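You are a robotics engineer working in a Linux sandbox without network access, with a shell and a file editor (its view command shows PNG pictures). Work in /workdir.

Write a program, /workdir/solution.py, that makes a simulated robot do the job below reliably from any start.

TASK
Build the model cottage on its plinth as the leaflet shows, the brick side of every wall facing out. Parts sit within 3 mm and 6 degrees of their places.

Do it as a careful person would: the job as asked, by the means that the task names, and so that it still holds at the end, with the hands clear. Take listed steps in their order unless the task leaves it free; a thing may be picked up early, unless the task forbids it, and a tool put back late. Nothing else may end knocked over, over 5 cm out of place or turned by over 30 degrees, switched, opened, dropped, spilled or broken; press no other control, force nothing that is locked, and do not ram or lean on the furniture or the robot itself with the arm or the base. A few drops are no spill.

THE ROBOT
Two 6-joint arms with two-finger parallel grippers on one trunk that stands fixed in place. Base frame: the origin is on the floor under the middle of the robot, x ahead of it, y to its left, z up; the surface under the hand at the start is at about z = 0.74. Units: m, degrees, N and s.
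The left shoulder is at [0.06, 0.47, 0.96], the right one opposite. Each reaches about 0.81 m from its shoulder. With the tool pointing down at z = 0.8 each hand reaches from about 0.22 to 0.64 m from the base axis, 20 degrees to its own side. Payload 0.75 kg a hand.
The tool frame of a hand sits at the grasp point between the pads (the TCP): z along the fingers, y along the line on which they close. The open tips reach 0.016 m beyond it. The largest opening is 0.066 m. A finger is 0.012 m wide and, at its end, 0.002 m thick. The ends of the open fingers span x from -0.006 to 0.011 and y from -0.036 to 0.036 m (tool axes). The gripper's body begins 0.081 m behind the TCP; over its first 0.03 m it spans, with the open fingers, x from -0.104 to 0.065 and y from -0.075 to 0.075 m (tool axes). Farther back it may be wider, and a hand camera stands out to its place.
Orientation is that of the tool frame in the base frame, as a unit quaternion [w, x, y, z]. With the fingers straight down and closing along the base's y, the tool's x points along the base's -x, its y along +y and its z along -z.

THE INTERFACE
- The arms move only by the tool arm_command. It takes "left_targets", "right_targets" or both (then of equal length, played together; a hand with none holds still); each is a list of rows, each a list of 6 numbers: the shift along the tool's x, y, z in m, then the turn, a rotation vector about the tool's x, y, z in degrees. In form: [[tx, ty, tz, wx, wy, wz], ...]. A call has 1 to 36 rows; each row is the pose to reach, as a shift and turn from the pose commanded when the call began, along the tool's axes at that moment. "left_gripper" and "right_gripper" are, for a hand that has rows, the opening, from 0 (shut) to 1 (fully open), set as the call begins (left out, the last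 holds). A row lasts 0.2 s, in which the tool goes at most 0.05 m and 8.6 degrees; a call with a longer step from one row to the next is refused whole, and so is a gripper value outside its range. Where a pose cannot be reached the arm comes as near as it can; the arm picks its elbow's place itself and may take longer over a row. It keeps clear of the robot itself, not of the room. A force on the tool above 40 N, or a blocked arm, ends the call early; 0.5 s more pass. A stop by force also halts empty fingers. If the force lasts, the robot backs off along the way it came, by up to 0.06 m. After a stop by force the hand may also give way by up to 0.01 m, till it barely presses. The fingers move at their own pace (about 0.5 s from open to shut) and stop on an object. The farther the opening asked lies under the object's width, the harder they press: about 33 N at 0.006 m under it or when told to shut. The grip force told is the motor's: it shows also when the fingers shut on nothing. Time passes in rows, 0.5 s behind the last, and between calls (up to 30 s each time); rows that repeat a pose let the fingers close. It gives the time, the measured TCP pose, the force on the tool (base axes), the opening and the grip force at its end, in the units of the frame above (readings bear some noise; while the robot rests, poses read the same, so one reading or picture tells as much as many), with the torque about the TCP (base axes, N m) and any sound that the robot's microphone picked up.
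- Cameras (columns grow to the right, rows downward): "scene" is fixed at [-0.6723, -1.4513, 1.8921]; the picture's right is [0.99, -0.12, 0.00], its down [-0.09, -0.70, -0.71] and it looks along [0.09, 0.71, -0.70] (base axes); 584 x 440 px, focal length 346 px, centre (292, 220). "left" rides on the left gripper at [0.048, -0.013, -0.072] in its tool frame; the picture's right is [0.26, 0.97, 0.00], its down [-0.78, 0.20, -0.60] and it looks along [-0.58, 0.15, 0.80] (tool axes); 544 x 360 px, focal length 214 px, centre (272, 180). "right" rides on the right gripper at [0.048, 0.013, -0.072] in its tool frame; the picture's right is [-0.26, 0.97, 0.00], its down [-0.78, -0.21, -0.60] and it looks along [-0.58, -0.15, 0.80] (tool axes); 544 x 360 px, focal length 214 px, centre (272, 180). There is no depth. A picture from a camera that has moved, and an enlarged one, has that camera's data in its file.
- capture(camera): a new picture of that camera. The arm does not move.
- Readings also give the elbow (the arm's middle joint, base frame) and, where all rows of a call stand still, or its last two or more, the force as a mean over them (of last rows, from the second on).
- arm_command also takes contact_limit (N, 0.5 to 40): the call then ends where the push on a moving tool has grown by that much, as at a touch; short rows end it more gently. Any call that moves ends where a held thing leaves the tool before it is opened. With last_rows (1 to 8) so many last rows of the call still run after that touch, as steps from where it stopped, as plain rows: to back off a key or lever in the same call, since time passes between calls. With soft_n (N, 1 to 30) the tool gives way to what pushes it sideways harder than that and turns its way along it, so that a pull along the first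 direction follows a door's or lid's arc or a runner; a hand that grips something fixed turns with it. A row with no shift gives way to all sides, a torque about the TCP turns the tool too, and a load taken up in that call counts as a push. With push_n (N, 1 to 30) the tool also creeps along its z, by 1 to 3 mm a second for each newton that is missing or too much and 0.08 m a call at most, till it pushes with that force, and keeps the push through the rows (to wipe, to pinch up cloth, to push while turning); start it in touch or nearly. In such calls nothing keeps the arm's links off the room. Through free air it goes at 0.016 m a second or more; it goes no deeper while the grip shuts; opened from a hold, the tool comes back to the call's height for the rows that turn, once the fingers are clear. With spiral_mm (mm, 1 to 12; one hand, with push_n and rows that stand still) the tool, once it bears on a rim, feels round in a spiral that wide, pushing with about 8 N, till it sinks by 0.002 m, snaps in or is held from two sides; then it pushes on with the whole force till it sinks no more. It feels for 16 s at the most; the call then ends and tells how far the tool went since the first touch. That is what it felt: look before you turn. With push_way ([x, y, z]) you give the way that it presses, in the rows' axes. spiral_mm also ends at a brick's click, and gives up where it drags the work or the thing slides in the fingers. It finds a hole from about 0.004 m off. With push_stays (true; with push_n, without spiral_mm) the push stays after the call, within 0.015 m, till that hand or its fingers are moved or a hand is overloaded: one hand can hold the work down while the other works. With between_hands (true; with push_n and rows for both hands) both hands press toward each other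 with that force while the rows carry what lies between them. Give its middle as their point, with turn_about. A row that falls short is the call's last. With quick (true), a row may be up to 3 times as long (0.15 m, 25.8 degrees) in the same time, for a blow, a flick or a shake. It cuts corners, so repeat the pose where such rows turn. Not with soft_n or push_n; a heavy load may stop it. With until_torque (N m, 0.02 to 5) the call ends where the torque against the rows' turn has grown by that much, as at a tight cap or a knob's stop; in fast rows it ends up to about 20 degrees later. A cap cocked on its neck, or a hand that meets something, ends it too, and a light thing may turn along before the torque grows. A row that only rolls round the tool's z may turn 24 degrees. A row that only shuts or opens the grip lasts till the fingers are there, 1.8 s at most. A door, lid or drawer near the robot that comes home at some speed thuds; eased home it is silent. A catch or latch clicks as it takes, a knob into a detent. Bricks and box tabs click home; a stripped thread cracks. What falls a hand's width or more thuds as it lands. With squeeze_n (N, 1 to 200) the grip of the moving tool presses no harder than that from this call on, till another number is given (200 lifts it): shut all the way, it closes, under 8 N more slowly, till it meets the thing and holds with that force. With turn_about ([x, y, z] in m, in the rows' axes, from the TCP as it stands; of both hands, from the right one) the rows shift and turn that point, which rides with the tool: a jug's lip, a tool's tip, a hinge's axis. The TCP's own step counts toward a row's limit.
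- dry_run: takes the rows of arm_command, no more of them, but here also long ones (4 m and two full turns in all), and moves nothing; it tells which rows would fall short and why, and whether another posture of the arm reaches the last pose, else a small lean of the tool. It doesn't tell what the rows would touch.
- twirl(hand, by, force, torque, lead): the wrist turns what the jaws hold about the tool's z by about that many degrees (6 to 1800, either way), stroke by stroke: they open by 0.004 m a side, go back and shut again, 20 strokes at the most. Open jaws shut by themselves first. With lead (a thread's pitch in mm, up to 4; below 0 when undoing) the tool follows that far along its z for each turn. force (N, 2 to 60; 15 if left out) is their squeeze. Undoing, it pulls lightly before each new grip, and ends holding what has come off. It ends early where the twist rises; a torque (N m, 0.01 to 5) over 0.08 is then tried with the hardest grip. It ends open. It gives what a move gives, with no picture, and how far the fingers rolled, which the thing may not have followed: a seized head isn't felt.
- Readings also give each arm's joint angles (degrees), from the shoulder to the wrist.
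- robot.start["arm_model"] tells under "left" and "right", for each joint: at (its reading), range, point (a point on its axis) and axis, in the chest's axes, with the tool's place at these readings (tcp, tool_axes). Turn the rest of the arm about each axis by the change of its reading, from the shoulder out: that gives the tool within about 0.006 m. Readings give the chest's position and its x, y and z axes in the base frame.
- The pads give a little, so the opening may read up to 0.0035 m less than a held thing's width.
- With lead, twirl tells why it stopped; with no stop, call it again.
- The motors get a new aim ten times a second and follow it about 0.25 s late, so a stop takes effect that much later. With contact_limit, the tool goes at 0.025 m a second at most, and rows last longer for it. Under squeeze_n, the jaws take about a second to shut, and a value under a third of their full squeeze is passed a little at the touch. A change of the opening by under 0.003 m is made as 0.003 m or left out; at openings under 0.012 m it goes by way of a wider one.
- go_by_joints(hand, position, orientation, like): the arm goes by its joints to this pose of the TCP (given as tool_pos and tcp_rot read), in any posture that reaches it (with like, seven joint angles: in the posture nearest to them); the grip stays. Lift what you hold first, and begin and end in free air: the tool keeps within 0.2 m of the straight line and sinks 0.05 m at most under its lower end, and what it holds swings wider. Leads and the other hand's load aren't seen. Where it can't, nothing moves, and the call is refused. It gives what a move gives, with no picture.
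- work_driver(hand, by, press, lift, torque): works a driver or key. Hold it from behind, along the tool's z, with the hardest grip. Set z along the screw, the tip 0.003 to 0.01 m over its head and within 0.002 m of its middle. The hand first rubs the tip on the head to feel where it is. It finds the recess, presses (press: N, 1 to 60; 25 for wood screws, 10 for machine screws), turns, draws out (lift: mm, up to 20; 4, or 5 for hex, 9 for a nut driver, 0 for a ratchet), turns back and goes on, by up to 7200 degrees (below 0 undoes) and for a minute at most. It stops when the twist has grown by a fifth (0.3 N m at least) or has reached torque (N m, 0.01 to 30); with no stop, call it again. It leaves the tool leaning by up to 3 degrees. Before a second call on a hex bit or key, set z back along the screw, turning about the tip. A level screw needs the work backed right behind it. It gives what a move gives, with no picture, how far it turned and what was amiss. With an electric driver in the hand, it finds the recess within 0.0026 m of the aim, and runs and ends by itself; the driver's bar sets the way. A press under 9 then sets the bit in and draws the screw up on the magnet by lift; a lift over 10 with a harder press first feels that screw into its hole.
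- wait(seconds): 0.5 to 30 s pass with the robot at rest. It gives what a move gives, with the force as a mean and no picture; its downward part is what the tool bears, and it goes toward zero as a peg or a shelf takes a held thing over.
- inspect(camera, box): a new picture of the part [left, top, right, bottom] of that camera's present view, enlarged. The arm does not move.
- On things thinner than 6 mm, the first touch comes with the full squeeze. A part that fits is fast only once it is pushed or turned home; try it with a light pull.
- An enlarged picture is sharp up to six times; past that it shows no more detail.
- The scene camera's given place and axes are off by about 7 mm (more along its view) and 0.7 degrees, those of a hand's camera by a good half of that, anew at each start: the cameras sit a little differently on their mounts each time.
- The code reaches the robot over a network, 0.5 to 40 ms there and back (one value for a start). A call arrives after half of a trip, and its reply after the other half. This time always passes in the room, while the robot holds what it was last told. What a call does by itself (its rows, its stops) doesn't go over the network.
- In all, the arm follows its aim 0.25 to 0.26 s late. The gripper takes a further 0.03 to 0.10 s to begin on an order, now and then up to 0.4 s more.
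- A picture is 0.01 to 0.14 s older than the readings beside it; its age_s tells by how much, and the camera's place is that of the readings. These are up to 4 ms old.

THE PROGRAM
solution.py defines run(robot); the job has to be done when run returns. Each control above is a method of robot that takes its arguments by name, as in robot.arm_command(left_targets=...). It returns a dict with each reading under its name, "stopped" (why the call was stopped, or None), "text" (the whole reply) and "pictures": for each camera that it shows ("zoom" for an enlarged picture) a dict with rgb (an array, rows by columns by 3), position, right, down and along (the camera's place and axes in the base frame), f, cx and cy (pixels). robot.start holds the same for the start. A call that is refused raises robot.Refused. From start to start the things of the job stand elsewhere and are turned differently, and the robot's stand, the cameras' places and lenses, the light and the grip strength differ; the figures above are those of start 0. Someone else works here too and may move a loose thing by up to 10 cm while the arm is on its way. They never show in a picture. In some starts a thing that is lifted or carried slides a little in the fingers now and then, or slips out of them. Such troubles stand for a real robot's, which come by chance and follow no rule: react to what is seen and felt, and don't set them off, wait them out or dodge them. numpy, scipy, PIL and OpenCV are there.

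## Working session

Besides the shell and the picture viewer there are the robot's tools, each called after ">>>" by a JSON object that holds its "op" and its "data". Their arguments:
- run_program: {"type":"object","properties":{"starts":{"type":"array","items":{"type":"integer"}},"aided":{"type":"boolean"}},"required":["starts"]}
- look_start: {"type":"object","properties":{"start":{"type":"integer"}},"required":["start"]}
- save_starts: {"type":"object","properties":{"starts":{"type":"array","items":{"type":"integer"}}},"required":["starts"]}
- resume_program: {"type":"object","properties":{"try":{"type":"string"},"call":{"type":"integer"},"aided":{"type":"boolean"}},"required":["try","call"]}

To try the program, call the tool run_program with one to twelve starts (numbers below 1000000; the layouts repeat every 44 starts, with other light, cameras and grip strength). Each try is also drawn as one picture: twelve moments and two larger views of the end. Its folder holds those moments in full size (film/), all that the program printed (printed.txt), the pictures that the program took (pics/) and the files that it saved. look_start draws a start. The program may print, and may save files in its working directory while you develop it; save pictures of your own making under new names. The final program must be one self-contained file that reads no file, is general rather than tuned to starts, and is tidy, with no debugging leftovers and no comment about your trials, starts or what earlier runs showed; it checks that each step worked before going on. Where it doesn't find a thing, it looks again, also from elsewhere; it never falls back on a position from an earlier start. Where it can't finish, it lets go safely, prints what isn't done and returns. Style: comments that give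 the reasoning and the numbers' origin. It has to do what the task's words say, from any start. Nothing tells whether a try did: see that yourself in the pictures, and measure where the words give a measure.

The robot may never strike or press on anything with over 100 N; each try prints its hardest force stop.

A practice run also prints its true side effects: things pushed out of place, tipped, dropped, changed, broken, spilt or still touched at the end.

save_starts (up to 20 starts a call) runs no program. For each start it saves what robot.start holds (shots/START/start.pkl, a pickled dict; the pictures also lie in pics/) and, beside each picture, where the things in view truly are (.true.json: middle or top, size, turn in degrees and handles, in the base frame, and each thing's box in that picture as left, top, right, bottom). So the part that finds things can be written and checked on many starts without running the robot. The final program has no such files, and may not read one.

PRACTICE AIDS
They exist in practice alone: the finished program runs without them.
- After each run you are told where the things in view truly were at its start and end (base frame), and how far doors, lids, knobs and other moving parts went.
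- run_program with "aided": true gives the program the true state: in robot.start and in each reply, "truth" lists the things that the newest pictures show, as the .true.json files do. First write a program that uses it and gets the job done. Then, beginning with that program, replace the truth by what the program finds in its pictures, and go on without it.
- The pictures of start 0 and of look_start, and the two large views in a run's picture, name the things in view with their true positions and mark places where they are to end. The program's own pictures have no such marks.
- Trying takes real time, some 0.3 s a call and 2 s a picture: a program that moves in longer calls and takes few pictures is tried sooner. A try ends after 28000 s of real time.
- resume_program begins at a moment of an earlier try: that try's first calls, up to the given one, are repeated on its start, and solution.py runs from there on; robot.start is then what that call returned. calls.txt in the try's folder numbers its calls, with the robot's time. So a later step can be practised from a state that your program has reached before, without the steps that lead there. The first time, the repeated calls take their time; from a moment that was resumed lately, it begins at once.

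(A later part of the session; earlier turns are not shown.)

```bash
cd /workdir; cat src/c_kit.py src/d_fit.py src/e_kinematics.py dev/base.py dev/util.py
```

```text
from b_shape import *  # DEV

PIER_SOCKETS = [(-65, -26), (65, -26), (65, 64), (-65, 64)]


def plinth_shape():
    """Origin: the middle of the top; x to the right and y away, seen from the door."""
    s = Shape(6)
    s.box((-105, 105), (-86, 86), (-26, 0))
    holes = [((x - 10.5, x + 10.5), (y - 10.5, y + 10.5)) for x, y in PIER_SOCKETS + [(30, 19)]]
    holes += [((-39.7, -4.3), (-22.6, -14.2)), ((82, 95), (-74.5, -61.5))]
    floor = ((-65, 65), (-26, 64))

    def clear(p, areas, by):
        return all(not (x[0] - by < p[0] < x[1] + by and y[0] - by < p[1] < y[1] + by) for x, y in areas)

    for x, y in holes[:-1]:
        s.outline(rectangle(x, y, 0), EZ, -BRIGHTER)
    s.outline(circle(88.5, -68, 0, 6), EZ, -BRIGHTER)
    for a, b, side in (((-53, -26), (53, -26), EY), ((-53, 64), (53, 64), -EY),
                       ((-65, -14), (-65, 52), EX), ((65, -14), (65, 52), -EX)):
        s.edge(a + (0,), b + (0,), EZ, side=side, tone=WARMER)
    for row in range(14):
        y = -86 + (row + 0.5) * 172 / 14
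        for x in np.arange(-96 - 9 * (row % 2), 106, 18):
            for side, half in ((EX, 8.4), (-EX, 8.4), (EY, 5.55), (-EY, 5.55)):
                p = np.array([x, y, 0]) - side * half
                if abs(p[0]) < 103 and abs(p[1]) < 84 and clear(p, holes + [floor], 2.5):
                    way = np.cross(EZ, side)
                    s.edge(p - way, p + way, EZ, side=side, tone=BRIGHTER)
    return s.finish()
from b_shape import *  # DEV

# ----------------------------------------------------------------------------
# Fitting poses to the edges in pictures
# ----------------------------------------------------------------------------


class View:
    """A picture, and the frame (a key of the fit's poses) that its camera rides on."""

    def __init__(self, picture, frame, mount):
        self.frame, self.mount = frame, mount
        self.rgb = np.asarray(picture["rgb"])
        self.f = picture["f"]
        self.centre = np.array([picture["cx"], picture["cy"]]) - 0.5    # pixel middles count
        self.size = np.array(self.rgb.shape[1::-1])
        # Logarithms make contrasts independent of the light; the floor keeps grain in the dark down.
        floor = 4 + 0.08 * float(self.rgb.mean())
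        self.log = np.log(cv2.GaussianBlur(self.rgb.astype(np.float32), (0, 0), 0.7) + floor)

    def camera(self, poses):
        return poses[self.frame] @ self.mount

    def project(self, camera, points):
        local = (points - camera[:3, 3]) @ camera[:3, :3]
        depth = np.maximum(local[..., 2], 1e-3)
        return local[..., :2] * (self.f / depth)[..., None] + self.centre, depth

    def inside(self, pixels, border=3):
        return ((pixels > border) & (pixels < self.size - 1 - border)).all(-1)

    def gradient(self, camera, points, normals):
        """How a point's picture moves along its normal when the point moves (px per m)."""
        local = (points - camera[:3, 3]) @ camera[:3, :3]
        slope = -(normals * local[:, :2]).sum(1) / local[:, 2]
        return (np.c_[normals, slope] * (self.f / local[:, 2])[:, None]) @ camera[:3, :3].T


def in_sight(eye, points, owner, bodies, poses):
    """Which points no body hides. Other things count a little larger, as their places are less sure."""
    free = np.ones(len(points), bool)
    for name, (shape, grow) in bodies.items():
        back = inv(poses[name])
        local_eye, local = apply(back, eye), apply(back, points)
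        for solid in shape.solids:
            free &= ~solid.hides(local_eye, local, -0.35 * MM if name == owner else grow)
    return free


def edge_points(shape, eye):
    """The edge points that face an eye (shape's axes): place, way, marked side, tone."""
    E = shape.edges
    sight = unit(eye - E[:, 0])
    a, b = (sight * E[:, 2]).sum(1), (sight * E[:, 3]).sum(1)
    most, least = np.maximum(a, b), np.minimum(a, b)
    flat = (E[:, 2] == E[:, 3]).all(1)
    keep = most > np.where(flat, 0.17, 0.0)     # a pattern seen at under 10 degrees is a blur
    tone = np.where((least < 0.02)[:, None], E[:, 6], E[:, 5])
    found = [np.stack([E[:, 0], E[:, 1], E[:, 4], tone], 1)[keep]]
    for z, radius, slope, tone in shape.rounds:     # the outline of bodies turned about z
        flat_way = np.hypot(eye[0], eye[1])
        c = (radius + slope * (eye[2] - z)) / max(flat_way, 1e-6)
        for sign in (-1, 1):
            angle = np.arctan2(eye[1], eye[0]) + sign * np.arccos(np.clip(c, -1, 1))
            out = np.c_[np.cos(angle), np.sin(angle), 0 * angle]
            found.append(np.stack([out * radius[:, None] + z[:, None] * EZ, unit(out * slope + EZ), -out,
                                   np.tile(tone, (len(z), 1))], 1)[np.abs(c) < 0.95])
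    return np.concatenate(found)


class Trace:
    """The edge points of one thing in one view, and the contrast across each of them."""

    def __init__(self, view, name, bodies, poses, most):
        self.view, self.name = view, name
        camera, T = view.camera(poses), poses[name]
        E = edge_points(bodies[name][0], apply(inv(T), camera[:3, 3]))
        E = E[view.inside(view.project(camera, apply(T, E[:, 0]))[0])]
        if len(E) > 2 * most:
            E = E[np.random.default_rng(0).permutation(len(E))[:2 * most]]
        E = E[in_sight(camera[:3, 3], apply(T, E[:, 0]), name, bodies, poses)]
        if len(E) > most:
            E = E[np.random.default_rng(0).permutation(len(E))[:most]]
        self.E = E

    def lay(self, poses):
        """Pixels of the points, and the unit normals there toward the marked side."""
        view, T = self.view, poses[self.name]
        camera = view.camera(poses)
        pixels, ahead, aside = (view.project(camera, apply(T, self.E[:, 0] + d))[0]
                                for d in (0, self.E[:, 1] * 1e-4, self.E[:, 2] * 1e-4))
        normals = unit(ahead - pixels)[:, ::-1] * [1, -1]
        return pixels, normals * np.where((normals * (aside - pixels)).sum(1) < 0, -1, 1)[:, None]

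    def measure(self, poses, reach):
        """Reads the contrast along every normal, `reach` pixels each way, and finds its peaks."""
        self.pixels, self.normals = self.lay(poses)
        steps = np.arange(-reach - 2, reach + 3)
        line = self.pixels[:, None] + steps[:, None] * self.normals[:, None]
        along = (self.normals[:, ::-1] * [1, -1])[:, None]
        profile = sum(cv2.remap(self.view.log, (line + k * along).astype(np.float32), None, cv2.INTER_LINEAR,
                                borderMode=cv2.BORDER_REPLICATE) for k in (-1.5, 0, 1.5)) / 3
        change = profile[:, 2:] - profile[:, :-2]
        tone = self.E[:, 3]
        known = tone.any(1)[:, None]
        contrast = np.where(known, np.einsum("nsc,nc->ns", change, tone), 0.7 * np.linalg.norm(change, axis=2))
        before, here, after = contrast[:, :-2], contrast[:, 1:-1], contrast[:, 2:]
        peak = (here >= before) & (here > after) & (here > 0.025)
        self.offsets = steps[2:-2] + np.where(peak, 0.5 * (before - after), 0) / np.where(
            peak, before + after - 2 * here, -1)
        # Strength saturates, so that a faint edge in the shade counts nearly like one in the sun;
        # a ripple beside a much stronger edge counts less.
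        strongest = cv2.dilate(np.abs(here).astype(np.float32), np.ones((1, 7), np.uint8))
        self.strength = np.where(peak, here / (np.abs(here) + 0.06 + 0.25 * strongest) / 0.8, 0)

    def pull(self, poses, width):
        """For each point: the way to the best edge within about `width` pixels, and its weight."""
        view = self.view
        camera = view.camera(poses)
        points = apply(poses[self.name], self.E[:, 0])
        moved = ((view.project(camera, points)[0] - self.pixels) * self.normals).sum(1)
        gaps = self.offsets - moved[:, None]
        votes = self.strength / (1 + (gaps / width) ** 2) ** 2
        best = votes.argmax(1)[:, None]
        gap, weight = (np.take_along_axis(w, best, 1)[:, 0] for w in (gaps, votes))
        return points, view.gradient(camera, points, self.normals), gap, weight


def skew(v):
    return np.array([[0, -v[2], v[1]], [v[2], 0, -v[0]], [-v[1], v[0], 0]])


class Fit:
    """Gauss-Newton fit of the poses of hands and things to pictures and to what is known beforehand.

    priors: name -> (parent or None, pose in the parent, six deviations along the pose's own axes).
    A frame without a prior stays where it is. bodies: name -> (shape, margin for hiding)."""

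    def __init__(self, views, poses, priors, bodies, traced, most=350):
        self.views, self.poses, self.priors, self.bodies = views, dict(poses), priors, bodies
        self.traced, self.most = traced, most
        self.slot = {name: slice(6 * i, 6 * i + 6) for i, name in enumerate(priors)}
        self.retrace()

    def retrace(self):
        traces = (Trace(v, n, self.bodies, self.poses, self.most) for v in self.views for n in self.traced)
        self.traces = [t for t in traces if len(t.E) >= 4]

    def prior_terms(self):
        n = 6 * len(self.slot)
        H, g, cost = np.zeros((n, n)), np.zeros(n), 0.0
        for name, (parent, mean, sigma) in self.priors.items():
            T = self.poses[name]
            expected = mean if parent is None else self.poses[parent] @ mean
            J = np.zeros((6, n))
            J[:, self.slot[name]] = np.eye(6)
            if parent in self.slot:
                J[:, self.slot[parent]] = -np.eye(6)
                J[3:, self.slot[parent]][:, :3] = skew(T[:3, 3] - self.poses[parent][:3, 3])
            W = np.kron(np.eye(2), expected[:3, :3].T) / sigma[:, None]
            J, r = W @ J, W @ change_to(T, expected)
            H, g, cost = H + J.T @ J, g + J.T @ r, cost + r @ r
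        return H, g, cost

    def jacobian(self, trace, points, gradient):
        J = np.zeros((len(points), 6 * len(self.slot)))
        for frame, sign in ((trace.name, 1), (trace.view.frame, -1)):
            if frame in self.slot:
                J[:, self.slot[frame]] += sign * np.c_[cross(points - self.poses[frame][:3, 3], gradient), gradient]
        return J

    def step(self, width):
        H, g, _ = self.prior_terms()
        for trace in self.traces:
            points, gradient, gap, weight = trace.pull(self.poses, width)
            J = self.jacobian(trace, points, gradient)
            # Neighbouring points err alike, so each counts as good to a pixel and 0.25 mm only.
            weight = weight / (max(1.0, width / 2) ** 2 + (gradient ** 2).sum(1) * (0.25 * MM) ** 2)
            H, g = H + J.T @ (J * weight[:, None]), g + J.T @ (weight * gap)
        self.cov = np.linalg.inv(H)
        change = self.cov @ g
        for name, slot in self.slot.items():
            self.poses[name] = nudged(self.poses[name], change[slot])

    def settle(self, widths=(4, 2.5, 1.5)):
        for width in widths:
            for trace in self.traces:
                trace.measure(self.poses, int(2 * width + 3))
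            for _ in range(3):
                self.step(width)
        return self

    def support(self, name):
        """The share of a thing's edge points that lie on an edge, and how many are in sight."""
        weights = [t.pull(self.poses, 1.8)[3] for t in self.traces if t.name == name]
        weights = np.concatenate(weights) if weights else np.zeros(0)
        return (float(weights.mean()) if len(weights) else 0.0), len(weights)

    def deviation(self, name):
        return np.sqrt(np.diag(self.cov)[self.slot[name]])
from a_geometry import *  # DEV

# ----------------------------------------------------------------------------
# The arms. Lengths are those of robot.start["arm_model"]. The left arm counts its
# three roll joints the other way round; here both count like the right one.
# ----------------------------------------------------------------------------
SIDES = ("left", "right")
SHOULDER = {"left": np.array([0.06, 0.47, 0.96]), "right": np.array([0.06, -0.47, 0.96])}
JOINT_SIGN = {"left": np.array([-1, 1, 1, -1, 1, -1]), "right": np.ones(6)}
ELBOW_OFFSET, UPPER_ARM, FOREARM, HAND = 0.05955, 0.3, 0.3, 0.19975


def about(axis, angle):
    """Rotations about y (axis 1) or z (axis 2) for an array of angles."""
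    i, j = (2, 0) if axis == 1 else (0, 1)
    R = np.zeros(np.shape(angle) + (3, 3))
    R[..., axis, axis] = 1
    R[..., i, i] = R[..., j, j] = np.cos(angle)
    R[..., j, i] = np.sin(angle)
    R[..., i, j] = -R[..., j, i]
    return R


def chain(side, q):
    """For joint angles (..., 6): the tool's pose, the joints' axes and points on them."""
    R0 = about(2, q[..., 0])
    R1 = R0 @ about(1, q[..., 1])
    R2 = R0 @ about(1, q[..., 1] + q[..., 2])
    R3 = R2 @ about(2, q[..., 3])
    R4 = R3 @ about(1, q[..., 4])
    elbow = SHOULDER[side] + R1 @ [ELBOW_OFFSET, 0, UPPER_ARM]
    wrist = elbow + FOREARM * R2[..., 2]
    tool = pose(wrist + HAND * R4[..., 2], R4 @ about(2, q[..., 5]))
    shoulder = SHOULDER[side] + 0 * elbow
    axes = np.stack([R0[..., 2], R0[..., 1], R0[..., 1], R2[..., 2], R3[..., 1], R4[..., 2]], -2)
    return tool, axes, np.stack([shoulder, shoulder, elbow, wrist, wrist, wrist], -2)


def forward(side, q):
    return chain(side, np.asarray(q))[0]


def joint_jacobian(side, q):
    tool, axes, points = chain(side, q)
    return np.c_[axes, cross(axes, tool[:3, 3] - points)].T


def inverse(side, T):
    """Joint angles (elbow up, wrist bent forward) for tool poses; NaN where out of reach."""
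    wrist = T[..., :3, 3] - HAND * T[..., :3, 2] - SHOULDER[side]
    out, up = np.hypot(wrist[..., 0], wrist[..., 1]), wrist[..., 2]
    span, link = np.hypot(out, up), np.hypot(ELBOW_OFFSET, UPPER_ARM)
    kink = np.arctan2(ELBOW_OFFSET, UPPER_ARM)
    with np.errstate(invalid="ignore"):
        bend = np.arccos((span ** 2 - link ** 2 - FOREARM ** 2) / (2 * link * FOREARM))
    lift = np.arctan2(out, up) - np.arctan2(FOREARM * np.sin(bend), link + FOREARM * np.cos(bend))
    q0, q1, q2 = np.arctan2(wrist[..., 1], wrist[..., 0]), lift - kink, bend + kink
    M = np.swapaxes(about(2, q0) @ about(1, q1 + q2), -1, -2) @ T[..., :3, :3]
    return np.stack([q0, q1, q2, np.arctan2(M[..., 1, 2], M[..., 0, 2]),
                     np.arccos(np.clip(M[..., 2, 2], -1, 1)), np.arctan2(M[..., 2, 1], -M[..., 2, 0])], -1)


def read_joints(side, reply):
    """The motors' angles. They are told to 0.1 degree only; the places of the elbow and the
    tool, told to 0.1 mm, sharpen them."""
    q = np.delete(reply[side + "_joint angles"], 2) * DEG * JOINT_SIGN[side]
    tool, axes, points = chain(side, q)
    elbow = cross(axes, points[2] - points).T * (np.arange(6) < 2)
    A = np.r_[np.eye(6) / (0.03 * DEG), np.r_[joint_jacobian(side, q)[3:], elbow] / (0.1 * MM)]
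    miss = np.r_[reply[side + "_tool_pos"] - tool[:3, 3], reply[side + "_elbow"] - points[2]]
    return q + np.linalg.lstsq(A, np.r_[np.zeros(6), miss / (0.1 * MM)], rcond=None)[0]
import numpy as np, time, pickle, os
from scipy.spatial.transform import Rotation as Rot
def q2R(q): return Rot.from_quat([q[1],q[2],q[3],q[0]]).as_matrix()
def rv(v): return Rot.from_rotvec(np.radians(np.array(v,float))).as_matrix()
DOWN=np.diag([-1.,1,-1])
class Arm:
    def __init__(s,robot,side):
        s.robot=robot; s.side=side; s.last=robot.start
        s.p=np.array(robot.start[side+'_tool_pos']); s.R=q2R(robot.start[side+'_tcp_rot'])
    def read(s):
        return np.array(s.last[s.side+'_tool_pos']), q2R(s.last[s.side+'_tcp_rot'])
    def go(s,p,R=None,grip=None,step=0.03,ang=7,hold=1,**kw):
        p=np.array(p,float); R=s.R if R is None else R
        while True:
            d=s.R.T@(p-s.p); w=np.degrees(Rot.from_matrix(s.R.T@R).as_rotvec())
            n=max(1,int(np.ceil(max(np.linalg.norm(d)/step,np.linalg.norm(w)/ang))))
            m=min(n,36-hold)
            rows=[list(map(float,np.r_[d,w]*(i+1)/n)) for i in range(m)]
            if m==n: rows+= [rows[-1]]*hold
            a={s.side+'_targets':rows}
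            if grip is not None: a[s.side+'_gripper']=grip
            s.last=s.robot.arm_command(**a,**kw)
            s.p=s.p+s.R@d*m/n; s.R=s.R@rv(w*m/n)
            if s.last['stopped']: print('STOP',s.last['stopped']); return s.last
            if m==n: return s.last
CAM={'left':(np.array([0.048,-0.013,-0.072]),np.array([[0.26,0.97,0],[-0.78,0.20,-0.60],[-0.58,0.15,0.80]]).T),
     'right':(np.array([0.048,0.013,-0.072]),np.array([[-0.26,0.97,0],[-0.78,-0.21,-0.60],[-0.58,-0.15,0.80]]).T)}
def proj(pic,P):
    d=np.asarray(P,float)-np.array(pic['position'])
    z=d@np.array(pic['along'])
    return np.stack([pic['cx']+pic['f']*(d@np.array(pic['right']))/z,pic['cy']+pic['f']*(d@np.array(pic['down']))/z],-1)
def camnow(arm):
    p,R=arm.read(); c,C=CAM[arm.side]; M=R@C
    return dict(position=p+R@c,right=M[:,0],down=M[:,1],along=M[:,2],f=213.8,cx=272,cy=180)
def zoom(arm,P,k):
    u=proj(camnow(arm),P); w,h=544/k,360/k
    x=float(np.clip(u[0]-w/2,0,544-w)); y=float(np.clip(u[1]-h/2,0,360-h))
    return arm.robot.inspect(camera=arm.side,box=[round(x),round(y),round(x+w),round(y+h)])['pictures']['zoom']
def aim(arm,P,dist,az,el,roll=0,off=0,**kw):
    """camera at dist from P looking along azimuth az, el degrees below level; the target sits off degrees above picture centre"""
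    R=rv([0,0,az])@rv([0,-(90-el-36+off),0])@DOWN
    v=rv([0,0,az])@np.array([np.cos(np.radians(el)),0,-np.sin(np.radians(el))])
    c=np.array(P)-dist*v
    return arm.go(c-R@CAM[arm.side][0],R,**kw)
import sys, pickle, time, glob, json, os
sys.path.insert(0,'/workdir/src'); sys.path.insert(0,'/workdir/dev')
from d_fit import *
from mont import mont
np.set_printoptions(precision=2,suppress=True,linewidth=170)
def campose(p):
    U,_,V=np.linalg.svd(np.stack([p['right'],p['down'],p['along']],1)); return pose(p['position'],U@V)
def readpose(r,side):
    q=r[side+'_tcp_rot']; return pose(r[side+'_tool_pos'],Rotation.from_quat([q[1],q[2],q[3],q[0]]).as_matrix())
def draw(fit,view,k=1,gain=1.0):
    im=cv2.convertScaleAbs(view.rgb[:,:,::-1].copy(),alpha=gain)
    if k!=1: im=cv2.resize(im,None,fx=k,fy=k,interpolation=cv2.INTER_CUBIC)
    for t in fit.traces:
        if t.view is view:
            px,n=t.lay(fit.poses)
            w=t.pull(fit.poses,1.8)[3] if hasattr(t,'offsets') else np.ones(len(px))
            for p,nn,ww in zip((px+.5)*k-.5,n,w):
                d=np.array([nn[1],-nn[0]])*1.5*k
                cv2.line(im,tuple(np.round((p-d)*16).astype(int)),tuple(np.round((p+d)*16).astype(int)),(0,255,0) if ww>0.4 else (255,0,255),1,cv2.LINE_AA,4)
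    return cv2.rotate(im,cv2.ROTATE_180)
```

```bash
cd /workdir; ls start0/pics; ls runs/008_start0/pics runs/009_start0/pics | head -150; cat dev/mont.py; cat shots/0/pics/000_scene.true.json 2>/dev/null | head -80 || ls shots/0 shots/0/*
```

```text
000_left.json
000_left.png
000_right.json
000_right.png
000_scene.json
000_scene.png
runs/008_start0/pics:
000_left.json
000_left.png
000_right.json
000_right.png
000_scene.json
000_scene.png
003_right.json
003_right.png
004_zoom.json
004_zoom.png
005_zoom.json
005_zoom.png
006_zoom.json
006_zoom.png
007_zoom.json
007_zoom.png
008_zoom.json
008_zoom.png
011_right.json
011_right.png
012_zoom.json
012_zoom.png
013_zoom.json
013_zoom.png
016_right.json
016_right.png
017_zoom.json
017_zoom.png
018_zoom.json
018_zoom.png
019_zoom.json
019_zoom.png
020_zoom.json
020_zoom.png

runs/009_start0/pics:
000_left.json
000_left.png
000_right.json
000_right.png
000_scene.json
000_scene.png
003_left.json
003_left.png
004_zoom.json
004_zoom.png
005_zoom.json
005_zoom.png
006_zoom.json
006_zoom.png
010_left.json
010_left.png
011_zoom.json
011_zoom.png
012_zoom.json
012_zoom.png
014_left.json
014_left.png
015_zoom.json
015_zoom.png
016_zoom.json
016_zoom.png
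017_zoom.json
017_zoom.png
018_zoom.json
018_zoom.png
022_left.json
022_left.png
023_zoom.json
023_zoom.png
024_zoom.json
024_zoom.png
025_zoom.json
025_zoom.png
030_right.json
030_right.png
031_zoom.json
031_zoom.png
034_zoom.json
034_zoom.png
036_zoom.json
036_zoom.png
import sys, glob, cv2, numpy as np
def mont(files, cols, out, rot=False, scale=1.0, label=True):
    ims=[]
    for f in files:
        im=cv2.imread(f) if isinstance(f,str) else f
        if rot: im=cv2.rotate(im,cv2.ROTATE_180)
        if scale!=1: im=cv2.resize(im,None,fx=scale,fy=scale,interpolation=cv2.INTER_AREA if scale<1 else cv2.INTER_CUBIC)
        im=im.copy()
        if label and isinstance(f,str): cv2.putText(im,f.split('/')[-1][:-4],(3,14),0,0.45,(0,255,255),1)
        ims.append(im)
    h=max(i.shape[0] for i in ims); w=max(i.shape[1] for i in ims)
    rows=(len(ims)+cols-1)//cols
    M=np.zeros((rows*h,cols*w,3),np.uint8)
    for k,im in enumerate(ims): M[k//cols*h:k//cols*h+im.shape[0],k%cols*w:k%cols*w+im.shape[1]]=im
    cv2.imwrite(out,M)
if __name__=='__main__':
    a=sys.argv[1:]
    rot='-r' in a; a=[x for x in a if x!='-r']
    sc=1.0
    if '-s' in a: i=a.index('-s'); sc=float(a[i+1]); del a[i:i+2]
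    mont(a[2:],int(a[0]),a[1],rot,sc)
{"time_s": 0.0, "things": [{"name": "cottage plinth", "centre": [0.441, -0.041, 0.753], "size": [0.21, 0.172, 0.026], "yaw": -81.0, "tilt": 0, "foot_top_z": [0.74, 0.766], "box": [437, 156, 489, 186]}, {"name": "corner pier", "centre": [0.471, 0.263, 0.791], "size": [0.024, 0.024, 0.087], "yaw": -162.0, "tilt": 0, "foot_top_z": [0.748, 0.835], "box": [441, 127, 450, 142]}, {"name": "corner pier", "centre": [0.374, 0.15, 0.794], "size": [0.024, 0.024, 0.087], "yaw": -90.0, "tilt": 0, "foot_top_z": [0.751, 0.838], "box": [434, 138, 443, 151]}, {"name": "corner pier", "centre": [0.446, 0.15, 0.794], "size": [0.024, 0.024, 0.087], "yaw": -90.0, "tilt": 0, "foot_top_z": [0.751, 0.838], "box": [446, 137, 455, 150]}, {"name": "corner pier", "centre": [0.573, 0.206, 0.783], "size": [0.024, 0.024, 0.087], "yaw": 35.0, "tilt": 0, "foot_top_z": [0.74, 0.827]}, {"name": "doorway wall", "centre": [0.295, 0.283, 0.786], "size": [0.117, 0.006, 0.072], "yaw": -90.0, "tilt": 0, "foot_top_z": [0.75, 0.822], "box": [411, 125, 422, 143]}, {"name": "weathered wall", "centre": [0.36, 0.283, 0.786], "size": [0.117, 0.006, 0.072], "yaw": -90.0, "tilt": 0, "foot_top_z": [0.75, 0.822], "box": [421, 125, 432, 143]}, {"name": "gable wall", "centre": [0.435, 0.283, 0.81], "size": [0.109, 0.006, 0.121], "yaw": -90.0, "tilt": 0, "foot_top_z": [0.75, 0.871], "box": [434, 121, 444, 138]}, {"name": "gable wall", "centre": [0.51, 0.283, 0.81], "size": [0.109, 0.006, 0.121], "yaw": -90.0, "tilt": 0, "foot_top_z": [0.75, 0.871], "box": [447, 123, 456, 137]}, {"name": "model door", "centre": [0.316, -0.219, 0.79], "size": [0.032, 0.005, 0.068], "yaw": -91.0, "tilt": 0, "foot_top_z": [0.756, 0.824], "box": [455, 180, 462, 194]}, {"name": "chimney stack", "centre": [0.312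, -0.388, 0.839], "size": [0.022, 0.022, 0.178], "yaw": -91.0, "tilt": 0, "foot_top_z": [0.75, 0.928], "box": [469, 187, 488, 216]}, {"name": "model lamp post", "centre": [0.314, -0.284, 0.799], "size": [0.017, 0.017, 0.097], "yaw": -91.0, "tilt": 0, "foot_top_z": [0.751, 0.848], "box": [461, 186, 469, 201]}, {"name": "slate roof", "centre": [0.459, -0.286, 0.784], "size": [0.172, 0.136, 0.072], "yaw": -91.0, "tilt": 0, "foot_top_z": [0.748, 0.82], "box": [468, 178, 512, 213]}, {"name": "chimney pot", "centre": [0.385, -0.405, 0.76], "size": [0.018, 0.018, 0.024], "yaw": -91.0, "tilt": 0, "foot_top_z": [0.748, 0.772]}, {"name": "wall parts board", "centre": [0.41, 0.235, 0.755], "size": [0.25, 0.29, 0.03], "yaw": -90.0, "tilt": 0, "foot_top_z": [0.74, 0.77], "box": [405, 131, 468, 158]}, {"name": "roof parts board", "centre": [0.399, -0.305, 0.753], "size": [0.25, 0.29, 0.026], "yaw": -91.0, "tilt": 0, "foot_top_z": [0.74, 0.766], "box": [452, 186, 521, 225]}]}
```

View /workdir/start0/pics/000_scene.png

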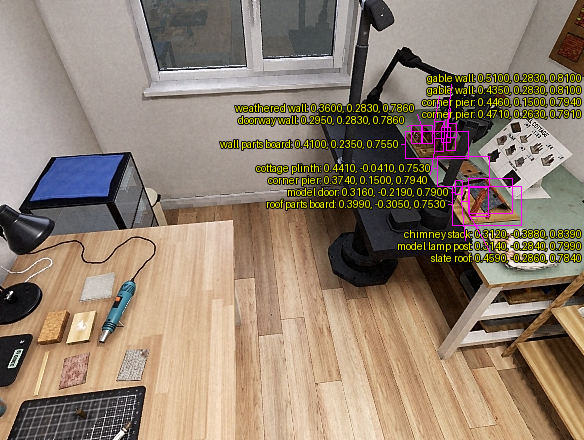

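```bash
cd /workdir; python3 dev/mont.py 3 /tmp/m1.png -r runs/009_start0/pics/00[3-6]*.png runs/009_start0/pics/01[0-8]*.png; python3 dev/mont.py 3 /tmp/m2.png -r runs/009_start0/pics/02*.png runs/009_start0/pics/03*.png;  python3 dev/mont.py 3 /tmp/m3.png -r runs/008_start0/pics/00[3-8]*.png runs/008_start0/pics/01[1-3]*.png runs/008_start0/pics/01[6-9]*.png
```

```text
(no output)
```

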